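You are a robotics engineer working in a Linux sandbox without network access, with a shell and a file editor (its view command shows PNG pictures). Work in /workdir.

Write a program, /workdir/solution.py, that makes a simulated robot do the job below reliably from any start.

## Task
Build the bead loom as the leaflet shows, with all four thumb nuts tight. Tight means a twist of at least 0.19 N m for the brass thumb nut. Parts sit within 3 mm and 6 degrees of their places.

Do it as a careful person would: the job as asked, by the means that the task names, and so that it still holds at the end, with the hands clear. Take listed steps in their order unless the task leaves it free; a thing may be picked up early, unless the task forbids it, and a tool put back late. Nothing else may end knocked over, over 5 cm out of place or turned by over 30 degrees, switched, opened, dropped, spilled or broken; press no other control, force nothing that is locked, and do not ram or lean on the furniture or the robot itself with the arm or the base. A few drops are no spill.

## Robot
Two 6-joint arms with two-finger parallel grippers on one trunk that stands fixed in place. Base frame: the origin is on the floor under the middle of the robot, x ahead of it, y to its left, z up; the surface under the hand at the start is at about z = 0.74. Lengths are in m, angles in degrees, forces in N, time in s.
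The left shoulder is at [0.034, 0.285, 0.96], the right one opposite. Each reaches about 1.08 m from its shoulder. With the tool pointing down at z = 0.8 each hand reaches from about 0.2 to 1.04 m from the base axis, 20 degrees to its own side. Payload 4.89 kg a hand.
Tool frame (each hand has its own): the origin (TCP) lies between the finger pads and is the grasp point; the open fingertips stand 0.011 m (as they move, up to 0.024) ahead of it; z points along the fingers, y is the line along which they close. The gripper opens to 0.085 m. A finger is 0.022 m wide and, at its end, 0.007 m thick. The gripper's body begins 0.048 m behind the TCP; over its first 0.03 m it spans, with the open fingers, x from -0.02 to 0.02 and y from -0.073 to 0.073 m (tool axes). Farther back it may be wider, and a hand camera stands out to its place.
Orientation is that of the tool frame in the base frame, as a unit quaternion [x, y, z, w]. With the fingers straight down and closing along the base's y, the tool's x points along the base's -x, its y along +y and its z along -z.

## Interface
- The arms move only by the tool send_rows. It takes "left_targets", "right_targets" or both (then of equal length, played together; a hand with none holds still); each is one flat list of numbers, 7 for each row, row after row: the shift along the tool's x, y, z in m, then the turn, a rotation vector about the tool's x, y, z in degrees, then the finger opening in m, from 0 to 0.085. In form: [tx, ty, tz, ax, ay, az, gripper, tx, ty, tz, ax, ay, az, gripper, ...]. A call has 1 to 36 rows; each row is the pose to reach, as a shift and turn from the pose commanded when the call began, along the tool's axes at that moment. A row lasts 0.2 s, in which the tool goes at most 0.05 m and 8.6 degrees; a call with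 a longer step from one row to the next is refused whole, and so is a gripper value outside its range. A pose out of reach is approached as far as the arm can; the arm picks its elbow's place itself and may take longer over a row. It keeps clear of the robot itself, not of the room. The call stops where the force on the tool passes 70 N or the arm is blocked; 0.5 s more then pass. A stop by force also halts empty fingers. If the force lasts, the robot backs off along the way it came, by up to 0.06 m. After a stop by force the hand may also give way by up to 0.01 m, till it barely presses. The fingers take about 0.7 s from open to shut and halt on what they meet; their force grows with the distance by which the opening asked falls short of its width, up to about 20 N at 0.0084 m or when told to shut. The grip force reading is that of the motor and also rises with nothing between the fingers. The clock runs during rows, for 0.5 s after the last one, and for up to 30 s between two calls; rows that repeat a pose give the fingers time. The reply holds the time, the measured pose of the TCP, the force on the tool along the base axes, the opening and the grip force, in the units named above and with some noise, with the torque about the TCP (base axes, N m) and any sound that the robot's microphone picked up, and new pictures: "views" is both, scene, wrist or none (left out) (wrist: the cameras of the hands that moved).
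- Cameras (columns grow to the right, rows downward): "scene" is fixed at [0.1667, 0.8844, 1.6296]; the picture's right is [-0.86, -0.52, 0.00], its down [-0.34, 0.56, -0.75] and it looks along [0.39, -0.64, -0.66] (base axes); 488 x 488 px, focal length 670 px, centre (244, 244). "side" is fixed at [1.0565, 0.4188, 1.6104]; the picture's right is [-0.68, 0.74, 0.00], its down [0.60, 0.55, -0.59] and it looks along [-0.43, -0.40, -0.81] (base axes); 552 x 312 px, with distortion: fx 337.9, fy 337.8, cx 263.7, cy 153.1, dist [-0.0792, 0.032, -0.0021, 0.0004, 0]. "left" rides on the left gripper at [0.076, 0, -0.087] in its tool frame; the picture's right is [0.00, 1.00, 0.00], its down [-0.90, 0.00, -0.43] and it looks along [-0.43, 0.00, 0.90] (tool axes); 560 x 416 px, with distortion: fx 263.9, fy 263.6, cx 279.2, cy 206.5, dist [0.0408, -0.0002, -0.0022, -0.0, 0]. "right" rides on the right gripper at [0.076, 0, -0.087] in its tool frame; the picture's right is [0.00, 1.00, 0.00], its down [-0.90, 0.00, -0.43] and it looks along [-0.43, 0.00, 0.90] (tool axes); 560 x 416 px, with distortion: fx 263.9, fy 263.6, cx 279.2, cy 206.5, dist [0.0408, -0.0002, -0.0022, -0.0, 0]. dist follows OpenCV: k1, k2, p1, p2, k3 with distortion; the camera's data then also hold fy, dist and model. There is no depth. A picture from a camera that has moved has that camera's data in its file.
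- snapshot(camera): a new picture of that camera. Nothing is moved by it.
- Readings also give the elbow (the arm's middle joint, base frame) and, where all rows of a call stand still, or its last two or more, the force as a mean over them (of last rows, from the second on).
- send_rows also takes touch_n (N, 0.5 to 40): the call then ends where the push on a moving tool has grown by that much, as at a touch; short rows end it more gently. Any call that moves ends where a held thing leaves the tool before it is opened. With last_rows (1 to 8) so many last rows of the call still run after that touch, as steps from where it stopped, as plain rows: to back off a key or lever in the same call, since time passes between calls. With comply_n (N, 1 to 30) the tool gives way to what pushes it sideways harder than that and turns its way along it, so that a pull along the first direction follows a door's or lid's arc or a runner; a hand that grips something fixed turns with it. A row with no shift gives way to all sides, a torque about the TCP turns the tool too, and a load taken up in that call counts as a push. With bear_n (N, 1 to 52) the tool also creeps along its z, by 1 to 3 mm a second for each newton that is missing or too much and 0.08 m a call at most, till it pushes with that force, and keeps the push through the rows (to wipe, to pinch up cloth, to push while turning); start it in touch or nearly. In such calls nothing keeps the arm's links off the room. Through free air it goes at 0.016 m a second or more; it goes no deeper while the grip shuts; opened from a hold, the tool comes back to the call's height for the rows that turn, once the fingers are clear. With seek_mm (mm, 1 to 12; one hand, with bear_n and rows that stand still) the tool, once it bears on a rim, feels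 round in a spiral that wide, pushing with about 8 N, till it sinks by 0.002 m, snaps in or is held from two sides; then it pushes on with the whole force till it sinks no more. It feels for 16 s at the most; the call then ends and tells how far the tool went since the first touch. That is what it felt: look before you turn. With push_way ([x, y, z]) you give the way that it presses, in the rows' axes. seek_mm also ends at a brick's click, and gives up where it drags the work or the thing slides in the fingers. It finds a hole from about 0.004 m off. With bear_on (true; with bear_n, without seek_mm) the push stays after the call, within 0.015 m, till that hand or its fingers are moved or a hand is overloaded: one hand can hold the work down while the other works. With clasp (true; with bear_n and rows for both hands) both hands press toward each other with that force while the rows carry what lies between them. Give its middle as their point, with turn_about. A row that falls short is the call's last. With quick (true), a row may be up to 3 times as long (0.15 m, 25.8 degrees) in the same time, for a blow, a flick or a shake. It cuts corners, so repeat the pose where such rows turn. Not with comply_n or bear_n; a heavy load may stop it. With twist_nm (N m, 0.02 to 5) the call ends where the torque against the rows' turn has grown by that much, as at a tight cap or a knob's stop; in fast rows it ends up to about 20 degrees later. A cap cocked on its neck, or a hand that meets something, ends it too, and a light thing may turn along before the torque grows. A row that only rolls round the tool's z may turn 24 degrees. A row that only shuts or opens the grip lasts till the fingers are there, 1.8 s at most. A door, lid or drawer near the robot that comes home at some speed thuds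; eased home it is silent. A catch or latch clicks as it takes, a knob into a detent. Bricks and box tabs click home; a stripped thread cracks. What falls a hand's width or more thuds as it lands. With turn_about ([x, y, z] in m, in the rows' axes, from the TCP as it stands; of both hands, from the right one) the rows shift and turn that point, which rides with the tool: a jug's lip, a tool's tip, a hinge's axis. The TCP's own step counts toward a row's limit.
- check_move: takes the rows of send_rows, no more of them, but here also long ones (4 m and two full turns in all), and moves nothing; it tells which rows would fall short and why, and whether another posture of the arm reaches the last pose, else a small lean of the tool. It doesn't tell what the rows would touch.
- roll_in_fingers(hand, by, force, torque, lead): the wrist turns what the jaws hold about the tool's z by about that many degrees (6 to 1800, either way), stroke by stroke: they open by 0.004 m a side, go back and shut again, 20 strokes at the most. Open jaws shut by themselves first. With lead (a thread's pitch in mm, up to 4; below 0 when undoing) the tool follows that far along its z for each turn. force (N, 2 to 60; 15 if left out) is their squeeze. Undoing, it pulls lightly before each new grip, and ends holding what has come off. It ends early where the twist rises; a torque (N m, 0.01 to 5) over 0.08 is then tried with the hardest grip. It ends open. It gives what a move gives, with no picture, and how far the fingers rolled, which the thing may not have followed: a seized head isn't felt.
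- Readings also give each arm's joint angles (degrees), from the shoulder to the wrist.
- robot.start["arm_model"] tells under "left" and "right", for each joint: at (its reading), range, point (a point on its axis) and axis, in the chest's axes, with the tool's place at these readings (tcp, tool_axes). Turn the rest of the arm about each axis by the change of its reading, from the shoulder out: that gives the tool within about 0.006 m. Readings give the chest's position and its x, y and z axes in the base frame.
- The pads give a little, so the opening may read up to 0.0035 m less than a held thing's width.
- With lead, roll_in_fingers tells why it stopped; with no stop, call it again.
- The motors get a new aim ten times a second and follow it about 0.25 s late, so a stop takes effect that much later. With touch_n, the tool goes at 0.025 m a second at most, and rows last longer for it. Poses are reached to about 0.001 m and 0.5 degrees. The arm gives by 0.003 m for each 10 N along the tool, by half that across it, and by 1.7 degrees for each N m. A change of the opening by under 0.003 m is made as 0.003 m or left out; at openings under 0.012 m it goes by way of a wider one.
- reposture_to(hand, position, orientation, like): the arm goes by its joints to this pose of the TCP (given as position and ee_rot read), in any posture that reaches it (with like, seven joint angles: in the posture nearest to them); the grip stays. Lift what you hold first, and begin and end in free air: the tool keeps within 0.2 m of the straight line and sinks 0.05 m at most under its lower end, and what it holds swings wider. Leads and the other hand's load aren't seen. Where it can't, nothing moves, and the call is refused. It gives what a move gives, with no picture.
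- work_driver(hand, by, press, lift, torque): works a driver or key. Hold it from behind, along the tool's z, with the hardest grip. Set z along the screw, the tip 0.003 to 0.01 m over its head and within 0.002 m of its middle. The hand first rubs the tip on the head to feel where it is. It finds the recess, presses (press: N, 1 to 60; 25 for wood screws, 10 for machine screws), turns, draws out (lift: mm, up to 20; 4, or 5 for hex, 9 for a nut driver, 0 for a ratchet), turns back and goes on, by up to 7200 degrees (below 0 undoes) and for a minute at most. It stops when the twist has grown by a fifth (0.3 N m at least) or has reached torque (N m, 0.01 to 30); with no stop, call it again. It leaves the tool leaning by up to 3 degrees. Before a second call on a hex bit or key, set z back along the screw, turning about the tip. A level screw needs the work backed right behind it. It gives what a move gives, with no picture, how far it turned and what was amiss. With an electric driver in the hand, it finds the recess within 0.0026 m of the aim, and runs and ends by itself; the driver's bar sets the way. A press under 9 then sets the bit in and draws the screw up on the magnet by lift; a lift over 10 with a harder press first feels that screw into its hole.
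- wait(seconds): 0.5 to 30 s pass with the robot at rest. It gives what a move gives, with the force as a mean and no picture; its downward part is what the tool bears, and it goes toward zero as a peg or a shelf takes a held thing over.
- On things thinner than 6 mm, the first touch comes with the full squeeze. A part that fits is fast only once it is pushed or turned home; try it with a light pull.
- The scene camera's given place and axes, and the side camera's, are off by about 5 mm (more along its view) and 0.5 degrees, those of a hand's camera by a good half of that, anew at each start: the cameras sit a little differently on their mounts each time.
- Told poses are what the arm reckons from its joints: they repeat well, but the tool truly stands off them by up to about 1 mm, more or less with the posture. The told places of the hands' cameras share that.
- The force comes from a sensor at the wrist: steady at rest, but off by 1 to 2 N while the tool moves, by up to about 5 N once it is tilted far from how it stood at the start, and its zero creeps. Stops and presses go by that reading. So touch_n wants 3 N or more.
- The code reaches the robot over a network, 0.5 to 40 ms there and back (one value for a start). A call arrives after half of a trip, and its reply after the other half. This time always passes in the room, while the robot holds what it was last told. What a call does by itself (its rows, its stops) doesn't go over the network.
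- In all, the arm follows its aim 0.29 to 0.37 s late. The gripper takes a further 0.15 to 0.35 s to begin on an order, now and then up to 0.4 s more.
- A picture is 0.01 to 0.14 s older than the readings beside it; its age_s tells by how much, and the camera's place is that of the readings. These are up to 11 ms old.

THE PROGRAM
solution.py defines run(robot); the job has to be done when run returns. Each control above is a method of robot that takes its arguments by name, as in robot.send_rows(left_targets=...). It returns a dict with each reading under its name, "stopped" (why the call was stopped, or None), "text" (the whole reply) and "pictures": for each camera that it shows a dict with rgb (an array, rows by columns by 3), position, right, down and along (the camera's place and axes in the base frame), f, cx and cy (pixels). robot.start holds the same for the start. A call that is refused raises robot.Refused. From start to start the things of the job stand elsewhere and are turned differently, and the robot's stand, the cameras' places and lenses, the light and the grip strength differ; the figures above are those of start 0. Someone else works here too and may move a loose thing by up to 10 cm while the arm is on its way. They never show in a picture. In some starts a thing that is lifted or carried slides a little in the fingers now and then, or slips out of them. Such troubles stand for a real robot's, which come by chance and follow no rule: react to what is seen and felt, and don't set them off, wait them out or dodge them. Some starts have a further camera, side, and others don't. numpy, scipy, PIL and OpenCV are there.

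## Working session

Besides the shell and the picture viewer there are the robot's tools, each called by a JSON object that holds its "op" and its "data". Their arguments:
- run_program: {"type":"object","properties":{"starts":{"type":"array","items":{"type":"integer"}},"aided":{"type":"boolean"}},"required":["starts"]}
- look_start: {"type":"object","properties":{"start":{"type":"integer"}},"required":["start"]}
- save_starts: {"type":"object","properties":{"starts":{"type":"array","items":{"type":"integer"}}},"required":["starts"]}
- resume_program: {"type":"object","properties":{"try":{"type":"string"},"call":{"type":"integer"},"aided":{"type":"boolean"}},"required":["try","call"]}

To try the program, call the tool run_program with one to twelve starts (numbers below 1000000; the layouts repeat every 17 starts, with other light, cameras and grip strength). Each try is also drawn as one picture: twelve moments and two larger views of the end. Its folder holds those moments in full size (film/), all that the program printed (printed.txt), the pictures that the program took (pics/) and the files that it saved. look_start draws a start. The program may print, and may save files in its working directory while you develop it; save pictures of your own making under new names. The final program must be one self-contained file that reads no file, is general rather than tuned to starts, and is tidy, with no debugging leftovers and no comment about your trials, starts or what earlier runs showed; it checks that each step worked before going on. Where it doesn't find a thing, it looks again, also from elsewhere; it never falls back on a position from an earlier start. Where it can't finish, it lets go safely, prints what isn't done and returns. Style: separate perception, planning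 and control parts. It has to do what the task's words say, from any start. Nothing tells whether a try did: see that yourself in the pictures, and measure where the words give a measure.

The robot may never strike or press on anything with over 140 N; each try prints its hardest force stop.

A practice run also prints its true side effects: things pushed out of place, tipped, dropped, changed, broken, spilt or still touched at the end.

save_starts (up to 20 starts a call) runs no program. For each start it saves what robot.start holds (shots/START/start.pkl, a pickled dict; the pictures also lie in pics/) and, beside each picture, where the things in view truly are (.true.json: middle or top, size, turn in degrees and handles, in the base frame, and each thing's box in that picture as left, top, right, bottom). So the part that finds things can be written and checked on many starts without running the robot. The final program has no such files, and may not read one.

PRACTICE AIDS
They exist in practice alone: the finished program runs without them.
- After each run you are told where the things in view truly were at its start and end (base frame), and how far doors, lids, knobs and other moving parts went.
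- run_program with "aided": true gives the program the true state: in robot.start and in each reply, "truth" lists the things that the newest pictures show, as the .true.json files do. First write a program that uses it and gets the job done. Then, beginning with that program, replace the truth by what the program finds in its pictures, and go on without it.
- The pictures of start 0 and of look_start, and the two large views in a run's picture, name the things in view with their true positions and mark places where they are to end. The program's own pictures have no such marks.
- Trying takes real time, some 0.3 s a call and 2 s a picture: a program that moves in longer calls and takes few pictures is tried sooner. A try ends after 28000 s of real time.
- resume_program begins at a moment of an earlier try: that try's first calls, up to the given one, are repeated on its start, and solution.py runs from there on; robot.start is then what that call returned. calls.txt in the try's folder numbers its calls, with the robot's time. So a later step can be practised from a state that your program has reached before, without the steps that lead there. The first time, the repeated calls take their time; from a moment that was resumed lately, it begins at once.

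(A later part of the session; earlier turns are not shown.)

```bash
cd /workdir && head -8 runs/014_start12/log.txt | cut -c1-200; tail -n1 runs/014_start*/log.txt; head -30 runs/014_start12/calls.txt | cut -c1-250 | head -6; sed -n 1,42p runs/014_start16/log.txt | cut -c1-190
```

```text
[    3 #1]    . [ 455.7 -455.7 1063.7] yaw 0.1 F [ 1.   0.1 -0.2] Tz 0.01 w 85.3  the arm was blocked (forearm on something outside
[    3 #1] SETBACK the right hand did not arrive [ 455.7 -455.7 1063.7]
[    5 #2]    . [ 449.5 -457.7 1062.7] yaw 0.5 F [ 0.2  0.  -0.6] Tz -0.02 w 85.3  the arm was blocked (forearm on something outside
[    5 #2] SETBACK the right hand did not arrive [ 449.5 -457.7 1062.7]
[    7 #3]    . [ 444.4 -458.3 1062. ] yaw 0.5 F [ 1.  -0.3  0.2] Tz 0.0 w 85.3  the arm was blocked (forearm on something outside
[    7 #3] SETBACK the right hand did not arrive [ 444.4 -458.3 1062. ]
[    9 #4]    . [ 441.  -459.1 1061.4] yaw 0.7 F [ 0.8  0.1 -0.3] Tz -0.01 w 85.3  the arm was blocked (forearm on something outside
[    9 #4] SETBACK the right hand did not arrive [ 441.  -459.1 1061.4]
==> runs/014_start0/log.txt <==
[ 2232 #887] END 15 real 2531s cpu 178s

==> runs/014_start12/log.txt <==
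[   27 #14] END 0 real 16s cpu 0s

==> runs/014_start13/log.txt <==
[ 2684 #771] END 12 real 2364s cpu 342s

==> runs/014_start16/log.txt <==
[ 1275 #481] END 13 real 1273s cpu 81s
1 3.2 s send_rows
2 5.2 s send_rows
3 7.1 s send_rows
4 9.1 s send_rows
5 11.0 s send_rows
6 12.9 s send_rows
[   66 #23]  inspect [ 559.9 -368.9] 210 missing ['cheek', 'cheek', 'cheek', 'cheek', 'keeper', 'keeper', 'keeper', 'keeper'] 12s
[   95 #29]  inspect [578.9 238.1] 210 missing [] 4s
[   95 #29] survey [557.4 -55.7 738.9] 111.0 bias [-0.4  0.3 -0.8] trays 2 missing []
[  108 #32]  inspect [608.1 192.6] 120 missing ['cheek'] 1s
[  108 #32] PLAN 0 cheek left seat cost 0.1 lean 0 w 64 open 78 yaw 3 tilt 0 at [607.9 192.7 768.1] truth-est [-0.9 -0.7  0.9] yaw -86.0 tilt 0
[  117 #35]  hover True [0.  0.1 0. ] 0.92
[  122 #37]  held  [-0.2  0.1  0.1] pitch 0.5 0.80->0.84 truth-est [-0.9 -0.   0.9] yaw -86.0 tilt 0
[  127 #39]    . [-105.3  -39.8  127.5] yaw 21.0 F [ 0.   1.  -0.6] Tz 0.01 w 64.0 
[  128 #40]    . [-105.   -39.6  122.2] yaw 21.0 F [-0.4  0.1 -0.1] Tz 0.02 w 64.0 
[  128 #40]  held SLID [-0.  -0.  11.1] pitch 0.0 0.20->0.89 truth-est [-0.5 -0.5 -8.9] yaw -69.0 tilt 0
[  128 #40]  track loom base True [ 0.  -0.8  0. ] 0.15 0.96
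[  129 #41]    . [-105.2  -40.1  114.1] yaw 21.0 F [-0.7  0.3 -0.3] Tz 0.01 w 64.0 
[  136 #42]    . [-105.1  -40.2   41.7] yaw 21.0 F [-0.1  0.1  0.8] Tz 0.02 w 64.0  the force on the tool changed by as much as was a
[  139 #43]    . [-105.   -40.1   41.7] yaw 21.3 F [-1.   0.5  3. ] Tz -0.03 w 64.0 
[  139 #43]  inserted -0.3
[  155 #50]  SEATED 0 [0.2 0.7] truth-est [-0.7 -0.9  1.1] yaw -69.0 tilt 0
[  166 #53]  inspect [492.  185.6] 120 missing [] 1s
[  166 #53] PLAN 1 cheek left seat cost 0.1 lean 0 w 64 open 78 yaw 3 tilt 0 at [549.9 189.1 767.7] truth-est [-0.9 -0.1  1.3] yaw -86.0 tilt 0
[  175 #56]  hover True [0.1 0.  0.1] 0.89
[  180 #58]  held  [-0.5  0.   0.1] pitch 0.6 0.69->0.83 truth-est [-1.  -0.2  1.2] yaw -87.0 tilt 0
[  185 #60]    . [-105.8   39.4  128. ] yaw 21.4 F [-0.4  0.8 -0.3] Tz 0.01 w 64.0 
[  186 #61]    . [-105.3   39.   122.7] yaw 21.5 F [-0.7  0.2  0.3] Tz 0.02 w 64.0 
[  186 #61]  held  [-0.  -0.  -0.2] pitch -0.2 0.77->0.79 truth-est [-0.4 -0.7  1.6] yaw -68.0 tilt 0
[  186 #61]  track loom base True [ 0.1 -0.3  0. ] 0.12 0.93
[  188 #62]    . [-104.6   40.2  113.4] yaw 21.0 F [-0.3  0.4  0.2] Tz 0.02 w 64.0 
[  195 #63]    . [-105.2   40.    41.9] yaw 21.0 F [-0.4  0.   1.5] Tz 0.02 w 64.0  the force on the tool changed by as much as was a
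[  198 #64]    . [-104.8   40.2   41.8] yaw 20.8 F [-0.8  0.2  3.1] Tz 0.0 w 64.0 
[  198 #64]  inserted -0.2
[  214 #71]  SEATED 1 [0.3 1.1] truth-est [-0.9 -0.9  1.1] yaw -69.0 tilt 0
[  225 #74]  inspect [492.2 185.6] 120 missing [] 0s
[  225 #74] PLAN 2 cheek left seat cost 0.1 lean 0 w 64 open 78 yaw 3 tilt 0 at [492.2 185.6 768. ] truth-est [-0.2 -0.6  1. ] yaw -86.0 tilt 0
[  233 #77]  hover True [-0.   0.  -0.2] 0.92
[  238 #79]  held  [-0.3 -0.   0. ] pitch 0.4 0.76->0.86 truth-est [-0.2 -0.3  1.2] yaw -86.0 tilt 0
[  242 #81]    . [105.2 -39.7 128.6] yaw 20.8 F [-0.7  0.6 -0.5] Tz 0.01 w 64.0 
[  243 #82]    . [105.1 -41.  122.7] yaw 20.8 F [-0.4  0.3  0.3] Tz 0.01 w 64.0 
[  243 #82]  held  [ 0.   0.  -0.1] pitch -0.3 0.83->0.84 truth-est [-1.  -0.5  1.4] yaw -69.0 tilt 1
[  243 #82]  track loom base True [ 0.2 -0.1  0. ] 0.01 0.93
[  245 #83]    . [105.  -40.  113.6] yaw 21.3 F [-0.4  0.3  0.1] Tz 0.02 w 64.0 
[  252 #84]    . [104.4 -40.2  41.8] yaw 21.3 F [0.1 0.  1.2] Tz 0.0 w 64.0  the force on the tool changed by as much as was a
[  255 #85]    . [105.  -40.2  41.6] yaw 20.9 F [ 0.2 -0.8  2.7] Tz 0.0 w 64.0 
[  255 #85]  inserted -0.4
[  271 #92]  SEATED 2 [0.3 0.6] truth-est [-0.1  0.1  1.1] yaw -69.0 tilt 0
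```

```bash
cd /workdir && awk '/PLAN 13/{f=1} f' runs/014_start16/log.txt | head -64 | cut -c1-150
```

```text
[  875 #313] PLAN 13 nut right seat cost 1.4 lean 0 w 24 open 32 yaw -4 tilt 0 at [ 515.1 -304.4  752. ] truth-est [-63.1 -37.6   1. ] yaw 18.0 tilt 0
[  887 #316]  hover True [-0.  -0.1  0.2] 0.79
[  892 #318]  held  [ 0.7 -0.1 -1. ] pitch -1.2 0.74->0.81 truth-est [-63.1 -37.6   0.7] yaw 18.0 tilt 0
[  899 #320]    . [-104.3  -39.5  112.4] yaw 164.1 F [-0.1 -0.5 -0.4] Tz 0.0 w 24.8 
[  900 #321]    . [-104.1  -39.3  107. ] yaw 164.0 F [0.2 0.5 0.1] Tz 0.03 w 24.8 
[  900 #321]  held  [-0.2  0.   0.2] pitch 0.6 0.82->0.82 truth-est [-180.5 -203.5  -93.8] yaw 18.0 tilt 0
[  900 #321]  track loom base True [-0.4 -0.4  0. ] 0.04 0.90
[  902 #322]    . [-104.8  -39.6   97.6] yaw 164.0 F [-0.2 -0.3  0.3] Tz 0.04 w 24.8 
[  904 #323]    . [-105.   -39.8   87.9] yaw 164.0 F [-0.1 -0.4  0.8] Tz 0.02 w 24.8  the force on the tool changed by as much as was a
[  904 #323]  inserted 5.9
[  906 #324]    . [-105.   -39.9  106.9] yaw 10.0 F [ 0.2 -0.1  0.4] Tz 0.05 w 24.8 
[  908 #325]    . [-105.2  -39.5  106.5] yaw -105.7 F [-0.7 -0.1  0.6] Tz 0.05 w 24.8 
[  910 #326]    . [-105.2  -39.5  106.5] yaw -106.3 F [-0.1  0.4  0.4] Tz 0.02 w 36.0 
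[  912 #327]    . [-105.2  -40.1  111.4] yaw 48.5 F [-0.1  0.5  0.4] Tz 0.02 w 36.0 
[  914 #328]    . [-105.   -40.   114.2] yaw 163.8 F [-0.3  0.  -0.2] Tz 0.0 w 36.0 
[  916 #329]    . [-105.1  -39.9  114.2] yaw 163.8 F [-0.7 -1.   0. ] Tz 0.0 w 24.8 
[  918 #330]    . [-104.9  -39.5  113.9] yaw 9.5 F [-0.8 -0.3  0.5] Tz 0.05 w 24.8 
[  920 #331]    . [-105.   -39.7  113.5] yaw -106.0 F [-0.7  0.4  0.2] Tz 0.04 w 24.8 
[  922 #332]    . [-105.1  -39.8  113.5] yaw -106.0 F [-0.5  0.   0.1] Tz 0.02 w 36.0 
[  924 #333]    . [-105.   -39.9  113.7] yaw 48.4 F [ 0.1  0.1 -0.2] Tz 0.02 w 36.0 
[  927 #334]    . [-105.   -40.   113.8] yaw 164.0 F [ 0.1  0.3 -0.1] Tz 0.02 w 36.0 
[  928 #335]    . [-105.2  -39.9  113.9] yaw 163.9 F [-0.2 -1.3  0.3] Tz 0.01 w 24.8 
[  931 #336]    . [-105.8  -40.6  116.8] yaw 9.3 F [ 0.6 -0.2  1.2] Tz 0.01 w 0.0  the held thing left the tool; the commanded pose 
[  933 #337]    . [-105.8  -40.6  116.8] yaw 9.3 F [0.1 0.1 0.3] Tz 0.01 w 36.0 
[  936 #338]    . [-105.   -40.1  113. ] yaw 164.3 F [ 0.2 -0.3  0.1] Tz 0.03 w 36.0 
[  938 #339]    . [-105.2  -40.1  113. ] yaw 164.1 F [ 0.  -0.9  0.4] Tz 0.03 w 24.8 
[  939 #340]    . [-105.2  -40.1  113. ] yaw 161.1 F [-0.3 -0.3  0.4] Tz 0.04 w 24.8 
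[  940 #341]    . [-105.2  -40.1  113. ] yaw 161.1 F [ 0.2 -0.2  0.5] Tz 0.04 w 24.8 
[  942 #342]    . [-105.1  -40.2  113. ] yaw 158.1 F [ 1.  -2.4  0.6] Tz 0.04 w 24.8 
[  943 #343]    . [-105.1  -40.1  113. ] yaw 155.0 F [ 0.9 -2.6  0.6] Tz 0.04 w 24.8 
[  944 #344]    . [-105.1  -40.1  113. ] yaw 152.0 F [ 1.4 -2.5  0.3] Tz 0.05 w 24.8 
[  946 #345]    . [-105.1  -40.1  113. ] yaw 151.9 F [ 0.9 -3.1  0.5] Tz 0.05 w 24.8 
[  947 #346]    . [-105.1  -40.1  113. ] yaw 149.0 F [ 0.9 -2.6 -0.1] Tz 0.06 w 24.8 
[  948 #347]    . [-105.1  -40.1  113. ] yaw 149.0 F [ 0.9 -2.8  0.5] Tz 0.04 w 24.8 
[  949 #348]    . [-105.1  -40.1  113. ] yaw 145.9 F [ 0.8 -3.1  0.5] Tz 0.03 w 24.8 
[  951 #349]    . [-105.2  -40.1  113. ] yaw 142.8 F [ 0.6 -2.1  0.3] Tz 0.05 w 24.8 
[  952 #350]    . [-105.1  -40.1  113. ] yaw 140.2 F [ 1.4 -2.3  0.9] Tz 0.05 w 24.8 
[  953 #351]    . [-105.1  -40.1  113. ] yaw 137.1 F [ 0.5 -2.6  0.4] Tz 0.04 w 24.8 
[  954 #352]    . [-105.1  -40.2  113.1] yaw 133.9 F [ 1.7 -2.4 -1.2] Tz 0.04 w 24.8 
[  956 #353]    . [-105.1  -39.6  113. ] yaw 131.0 F [ 0.8 -2.9 -0.2] Tz 0.04 w 24.8 
[  957 #354]    . [-105.   -39.7  113.1] yaw 128.0 F [ 2.1 -2.  -1.7] Tz 0.04 w 24.8 
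[  958 #355]    . [-104.9  -39.7  113.2] yaw 124.7 F [ 1.9 -2.  -1.4] Tz 0.04 w 24.8 
[  960 #356]    . [-104.6  -39.8  113.3] yaw 121.9 F [ 2.  -1.6 -1.4] Tz 0.02 w 24.8 
[  961 #357]    . [-104.6  -39.7  113.2] yaw 119.2 F [ 0.4  0.1 -3.1] Tz 0.04 w 24.8 
[  962 #358]    . [-104.5  -39.7  113.4] yaw 116.0 F [-0.1  0.3 -2.9] Tz 0.03 w 24.8 
[  964 #359]    . [-104.5  -40.6  112.9] yaw 112.8 F [-2.2  0.4 -1.2] Tz 0.04 w 24.8 
[  966 #360]    . [-104.6  -40.5  113.1] yaw 110.0 F [ 0.   0.4 -2.9] Tz 0.02 w 24.8 
[  967 #361]    . [-104.5  -40.5  113.4] yaw 106.8 F [-0.6  0.7 -3.1] Tz 0.03 w 24.8 
[  968 #362]    . [-104.3  -40.8  113.8] yaw 103.9 F [-0.5  0.8 -3.1] Tz 0.03 w 24.8 
[  970 #363]    . [-105.   -40.   116.6] yaw 101.2 F [0.1 0.4 0.6] Tz 0.02 w 0.0  the held thing left the tool; the commanded pose 
[  971 #364]    . [-105.1  -40.2  116.6] yaw 98.1 F [-0.9 -0.6  7. ] Tz 0.02 w 0.0 
[  972 #365]    . [-105.2  -40.4  116.6] yaw 94.9 F [-3.1 -0.8 15.6] Tz 0.02 w 0.0 
[  974 #366]    . [-105.2  -40.3  116.5] yaw 91.9 F [-2.6 -0.7 22.1] Tz 0.01 w 0.0 
[  975 #367]    . [-105.3  -40.4  116.5] yaw 88.9 F [-3.8 -3.8 30.1] Tz 0.03 w 0.0 
[  976 #368]    . [-105.2  -40.4  116.5] yaw 86.2 F [-3.  -3.4 36.7] Tz 0.04 w 0.0 
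[  978 #369]    . [-105.3  -40.3  116.4] yaw 82.9 F [-4.4 -3.7 43.4] Tz 0.03 w 0.0 
[  979 #370]    . [-105.5  -40.7  116.5] yaw 79.9 F [-5.5 -4.6 52.4] Tz 0.04 w 0.0 
[  980 #371]    . [-105.4  -40.6  116.5] yaw 77.1 F [-5.  -6.7 58.7] Tz 0.04 w 0.0 
[  982 #372]    . [-105.4  -40.6  116.4] yaw 74.2 F [-4.  -6.5 64.4] Tz 0.04 w 0.0 
[  982 #373]    . [-105.3  -40.7  116.6] yaw 72.2 F [-2.7 -0.9  4.4] Tz 0.04 w 0.0  the force on the tool passed its limit at 72 N (t
[  984 #374]    . [-105.4  -40.9  116.6] yaw 67.8 F [-2.5 -1.1 11.7] Tz 0.03 w 0.0 
[  985 #375]    . [-105.7  -40.8  116.6] yaw 65.1 F [-1.9 -0.3 18.1] Tz 0.02 w 0.0 
[  988 #376]    . [-105.6  -40.7  115.7] yaw 65.1 F [-0.9  0.9  0.6] Tz 0.02 w 36.0 
[  990 #377]    . [-104.5  -39.3  104.1] yaw 164.0 F [-0.2  0.6  0.4] Tz 0.02 w 36.0 
```

```bash
cd /workdir && awk '/PLAN 13/{f=1} f' runs/014_start0/log.txt | head -75 | cut -c1-130
```

```text
[  911 #320] PLAN 13 nut right seat cost 1.4 lean 0 w 24 open 32 yaw -7 tilt 0 at [ 661.2 -249.7  751.1] truth-est [-45.2  -1.3   
[  924 #323]  hover True [-0.   0.   0.1] 0.75
[  929 #325]  held  [ 0.9  0.  -1.5] pitch -0.5 0.71->0.77 truth-est [-45.2  -1.    1.7] yaw 92.0 tilt 0
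[  936 #327]    . [-105.   -39.7  112.3] yaw 161.8 F [-0.1 -0.8 -0.9] Tz 0.0 w 23.9 
[  937 #328]    . [-105.5  -39.8  107. ] yaw 161.8 F [ 0.1 -0.9  0.1] Tz 0.01 w 23.9 
[  937 #328]  held  [-0.9 -0.   1. ] pitch -1.1 0.73->0.77 truth-est [-150.2 -116.5  -94. ] yaw 92.0 tilt 0
[  937 #328]  track loom base True [-0.4  0.7  0. ] 0.03 0.92
[  939 #329]    . [-104.7  -40.5   97.5] yaw 162.2 F [-0.6 -0.5 -0.1] Tz 0.01 w 23.9 
[  941 #330]    . [-105.3  -40.4   87.2] yaw 162.1 F [ 0.2 -0.7  0.6] Tz -0.03 w 23.6  the force on the tool changed by as much as
[  941 #330]  inserted 5.2
[  944 #331]    . [-105.3  -39.7  106.8] yaw 7.6 F [-0.5 -0.1 -0.4] Tz 0.03 w 23.2 
[  946 #332]    . [-105.   -40.6  106.7] yaw -108.0 F [ 0.1 -0.3 -0.4] Tz 0.03 w 23.2 
[  947 #333]    . [-105.   -40.6  106.7] yaw -108.1 F [ 0.3 -0.3 -0.4] Tz 0.01 w 36.5 
[  950 #334]    . [-105.2  -40.5  110.4] yaw 46.5 F [ 0.5 -0.9 -0.5] Tz 0.02 w 36.5 
[  952 #335]    . [-105.1  -40.1  113.6] yaw 161.9 F [-0.2 -0.8 -0.6] Tz -0.01 w 36.5 
[  954 #336]    . [-105.2  -40.1  113.6] yaw 161.9 F [ 0.1 -1.3 -0.5] Tz 0.0 w 23.2 
[  956 #337]    . [-105.3  -40.1  113.2] yaw 7.5 F [ 1.7 -3.1 -0.4] Tz 0.01 w 23.2 
[  958 #338]    . [-105.3  -40.1  112.7] yaw -108.1 F [ 1.1 -3.5 -0.5] Tz 0.02 w 23.2 
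[  959 #339]    . [-104.5  -39.8  113. ] yaw -107.8 F [-0.1 -0.2 -0.5] Tz 0.0 w 36.5 
[  962 #340]    . [-104.6  -39.8  113.1] yaw 46.7 F [ 0.2 -0.4 -0.4] Tz 0.01 w 36.5 
[  964 #341]    . [-104.9  -39.9  113.3] yaw 161.9 F [ 0.2 -0.8 -0.6] Tz 0.0 w 36.5 
[  966 #342]    . [-105.   -39.9  113.3] yaw 161.9 F [ 0.2 -1.8 -0.7] Tz 0.0 w 23.2 
[  968 #343]    . [-105.3  -40.3  113. ] yaw 7.7 F [ 0.4 -1.1 -0.2] Tz 0.03 w 23.2 
[  970 #344]    . [-105.8  -39.8  112.6] yaw -107.8 F [ 0.2 -3.1 -0.6] Tz 0.03 w 23.2 
[  972 #345]    . [-104.8  -40.   112.6] yaw -107.8 F [-0.3 -0.5 -0.5] Tz 0.0 w 36.5 
[  974 #346]    . [-104.8  -40.   111.9] yaw 46.5 F [ 0.1 -0.5 -0.5] Tz 0.0 w 36.5 
[  976 #347]    . [-104.9  -39.9  111.8] yaw 162.1 F [-0.1 -0.5 -0.2] Tz 0.0 w 36.5 
[  978 #348]    . [-105.3  -39.8  111.9] yaw 162.1 F [-0.4 -2.5  0. ] Tz 0.01 w 23.2 
[  981 #349]    . [-105.1  -39.9  111.6] yaw 7.5 F [ 1.8 -2.9  0.1] Tz 0.03 w 23.2 
[  982 #350]    . [-105.3  -39.5  111.3] yaw -108.4 F [-0.1 -3.9 -0.5] Tz 0.02 w 23.2 
[  984 #351]    . [-104.7  -39.3  112. ] yaw -108.0 F [ 0.5 -0.6 -0.5] Tz -0.01 w 36.5 
[  986 #352]    . [-104.8  -39.9  112. ] yaw 46.5 F [ 0.1 -0.8 -0.8] Tz 0.02 w 36.5 
[  989 #353]    . [-105.1  -40.1  111.7] yaw 161.9 F [-0.2 -0.3 -0.3] Tz 0.01 w 36.5 
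[  991 #354]    . [-105.6  -40.1  111.8] yaw 161.9 F [-0.3 -1.3 -0.1] Tz 0.0 w 23.2 
[  994 #355]    . [-105.5  -39.7  111.4] yaw 7.7 F [-2.7 -2.6  0.7] Tz 0.04 w 23.2 
[  996 #356]    . [-105.2  -39.8  110.9] yaw -107.8 F [ 0.3 -1.   0. ] Tz 0.03 w 23.2 
[  997 #357]    . [-105.3  -39.8  110.9] yaw -107.8 F [ 0.1  0.  -0.2] Tz 0.01 w 36.5 
[ 1000 #358]    . [-104.2  -40.1  111.4] yaw 46.2 F [ 0.1 -0.5 -0.4] Tz -0.01 w 36.5 
[ 1002 #359]    . [-104.   -40.2  110.3] yaw 161.8 F [ 0.  -0.5 -0.5] Tz 0.0 w 36.5 
[ 1004 #360]    . [-104.9  -39.9  110.4] yaw 161.8 F [-0.6 -2.7  0.1] Tz -0.02 w 23.2 
[ 1009 #361]    . [-105.   -39.9  109.9] yaw -2.1 F [ 0.  -0.3  0. ] Tz -0.03 w 23.2 
[ 1013 #362]    . [-104.8  -40.4  109.9] yaw -108.0 F [-0.4  0.1 -0.4] Tz 0.02 w 23.2 
[ 1016 #363]    . [-104.9  -40.3  110.8] yaw -108.0 F [-0.3 -0.4 -0.3] Tz 0.0 w 36.5 
[ 1018 #364]    . [-104.4  -40.   110.6] yaw 46.4 F [ 0.2 -1.1 -0.4] Tz 0.01 w 36.5 
[ 1020 #365]    . [-104.7  -40.1  110.2] yaw 161.9 F [-0.4 -0.2 -0.7] Tz 0.01 w 36.5 
[ 1022 #366]    . [-104.7  -40.1  110.3] yaw 161.9 F [ 0.  -0.1 -0.6] Tz 0.01 w 23.2 
[ 1026 #367]    . [-105.   -40.2  109.9] yaw -1.9 F [ 1.7  0.8 -0.4] Tz 0.04 w 23.2 
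[ 1029 #368]    . [-105.4  -39.8  109.6] yaw -107.8 F [-0.4 -0.4 -0.6] Tz 0.02 w 23.2 
[ 1030 #369]    . [-105.4  -39.8  109.6] yaw -107.8 F [ 0.1 -0.4 -0.6] Tz 0.01 w 36.5 
[ 1033 #370]    . [-105.5  -39.8  109.1] yaw 46.5 F [-0.4 -0.4 -0.5] Tz 0.01 w 36.5 
[ 1035 #371]    . [-105.1  -39.8  109.1] yaw 161.8 F [ 0.  -0.4 -0.3] Tz 0.0 w 36.5 
[ 1037 #372]    . [-105.1  -39.8  109.1] yaw 161.8 F [-0.5 -0.9 -0.1] Tz 0.01 w 23.2 
[ 1042 #373]    . [-105.4  -40.   108.5] yaw -1.8 F [-0.3 -0.4 -0.3] Tz -0.02 w 23.2 
[ 1045 #374]    . [-105.3  -40.2  108.6] yaw -107.8 F [-0.4 -0.1 -2.9] Tz 0.05 w 23.2 
[ 1048 #375]    . [-105.   -40.3  109.8] yaw -107.8 F [ 0.1 -0.3  0.2] Tz 0.01 w 36.5 
[ 1050 #376]    . [-104.7  -40.1  110. ] yaw 46.3 F [-0.1 -0.9 -0.4] Tz 0.01 w 36.5 
[ 1052 #377]    . [-104.9  -40.3  109.4] yaw 161.8 F [-0.1 -0.5 -0.2] Tz 0.0 w 36.5 
[ 1054 #378]    . [-104.9  -40.3  109.4] yaw 161.8 F [ 0.2 -0.6 -0.3] Tz 0.0 w 23.2 
[ 1055 #379]    . [-104.9  -40.2  109.4] yaw 154.3 F [ 0.2 -0.8 -0.1] Tz -0.09 w 23.2  the torque grew by the amount asked; the co
[ 1056 #380]    . [-104.9  -40.2  109.4] yaw 154.5 F [-0.1 -1.1  0.2] Tz -0.01 w 36.5 
[ 1057 #381]    . [-104.9  -40.3  109.4] yaw 162.1 F [ 0.1 -0.4 -0.2] Tz 0.0 w 36.5 
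[ 1059 #382]    . [-104.9  -40.3  109.4] yaw 162.1 F [-0.1 -0.6  0. ] Tz -0.01 w 23.9 
[ 1060 #383]    . [-104.9  -40.3  109.5] yaw 159.0 F [-0.1 -0.6 -0.2] Tz -0.04 w 23.6 
[ 1062 #384]    . [-104.9  -40.   109.5] yaw 156.5 F [2.3 0.8 0.3] Tz 0.01 w 23.2 
[ 1063 #385]    . [-104.8  -40.1  109.5] yaw 156.0 F [ 0.3 -0.7  0.2] Tz -0.01 w 23.2 
[ 1064 #386]    . [-104.8  -40.1  109.5] yaw 153.1 F [-0.1 -0.3 -0.4] Tz 0.06 w 23.2 
[ 1066 #387]    . [-104.8  -40.1  109.5] yaw 153.1 F [ 0.2 -0.3 -0.5] Tz 0.05 w 23.2 
[ 1067 #388]    . [-104.8  -39.9  109.4] yaw 150.1 F [ 2.8  1.4 -0.1] Tz 0.1 w 23.2 
[ 1068 #389]    . [-104.8  -39.8  109.4] yaw 150.0 F [2.7 1.3 0.1] Tz 0.07 w 23.2 
[ 1069 #390]    . [-104.8  -39.9  109.4] yaw 147.4 F [-1.7  1.8 -0.5] Tz 0.08 w 23.2 
[ 1070 #391]    . [-104.7  -39.9  109.4] yaw 144.3 F [-2.1  1.8  0. ] Tz 0.12 w 23.2 
[ 1072 #392]    . [-104.8  -40.   109.4] yaw 144.1 F [-1.6  1.4 -0.1] Tz 0.06 w 23.2 
[ 1073 #393]    . [-104.8  -39.9  109.5] yaw 141.2 F [ 0.5  2.7 -0.3] Tz 0.17 w 23.2 
[ 1074 #394]    . [-104.7  -39.9  109.5] yaw 141.0 F [ 1.   3.6 -0.4] Tz 0.08 w 23.2 
[ 1076 #395]    . [-104.9  -40.   109.5] yaw 138.2 F [-1.4  2.1 -0.3] Tz 0.14 w 23.2 
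```

```bash
cd /workdir; wc -l src/*.py; cat build.sh
```

```text
  144 src/00_head.py
  268 src/10_shapes.py
  308 src/20_view.py
  217 src/30_search.py
   98 src/35_world.py
   73 src/40_reach.py
  240 src/45_plan.py
   79 src/50_arm.py
  368 src/60_build.py
 1795 total
#!/bin/bash
cat /workdir/src/*.py "$@" > /workdir/solution.py
```

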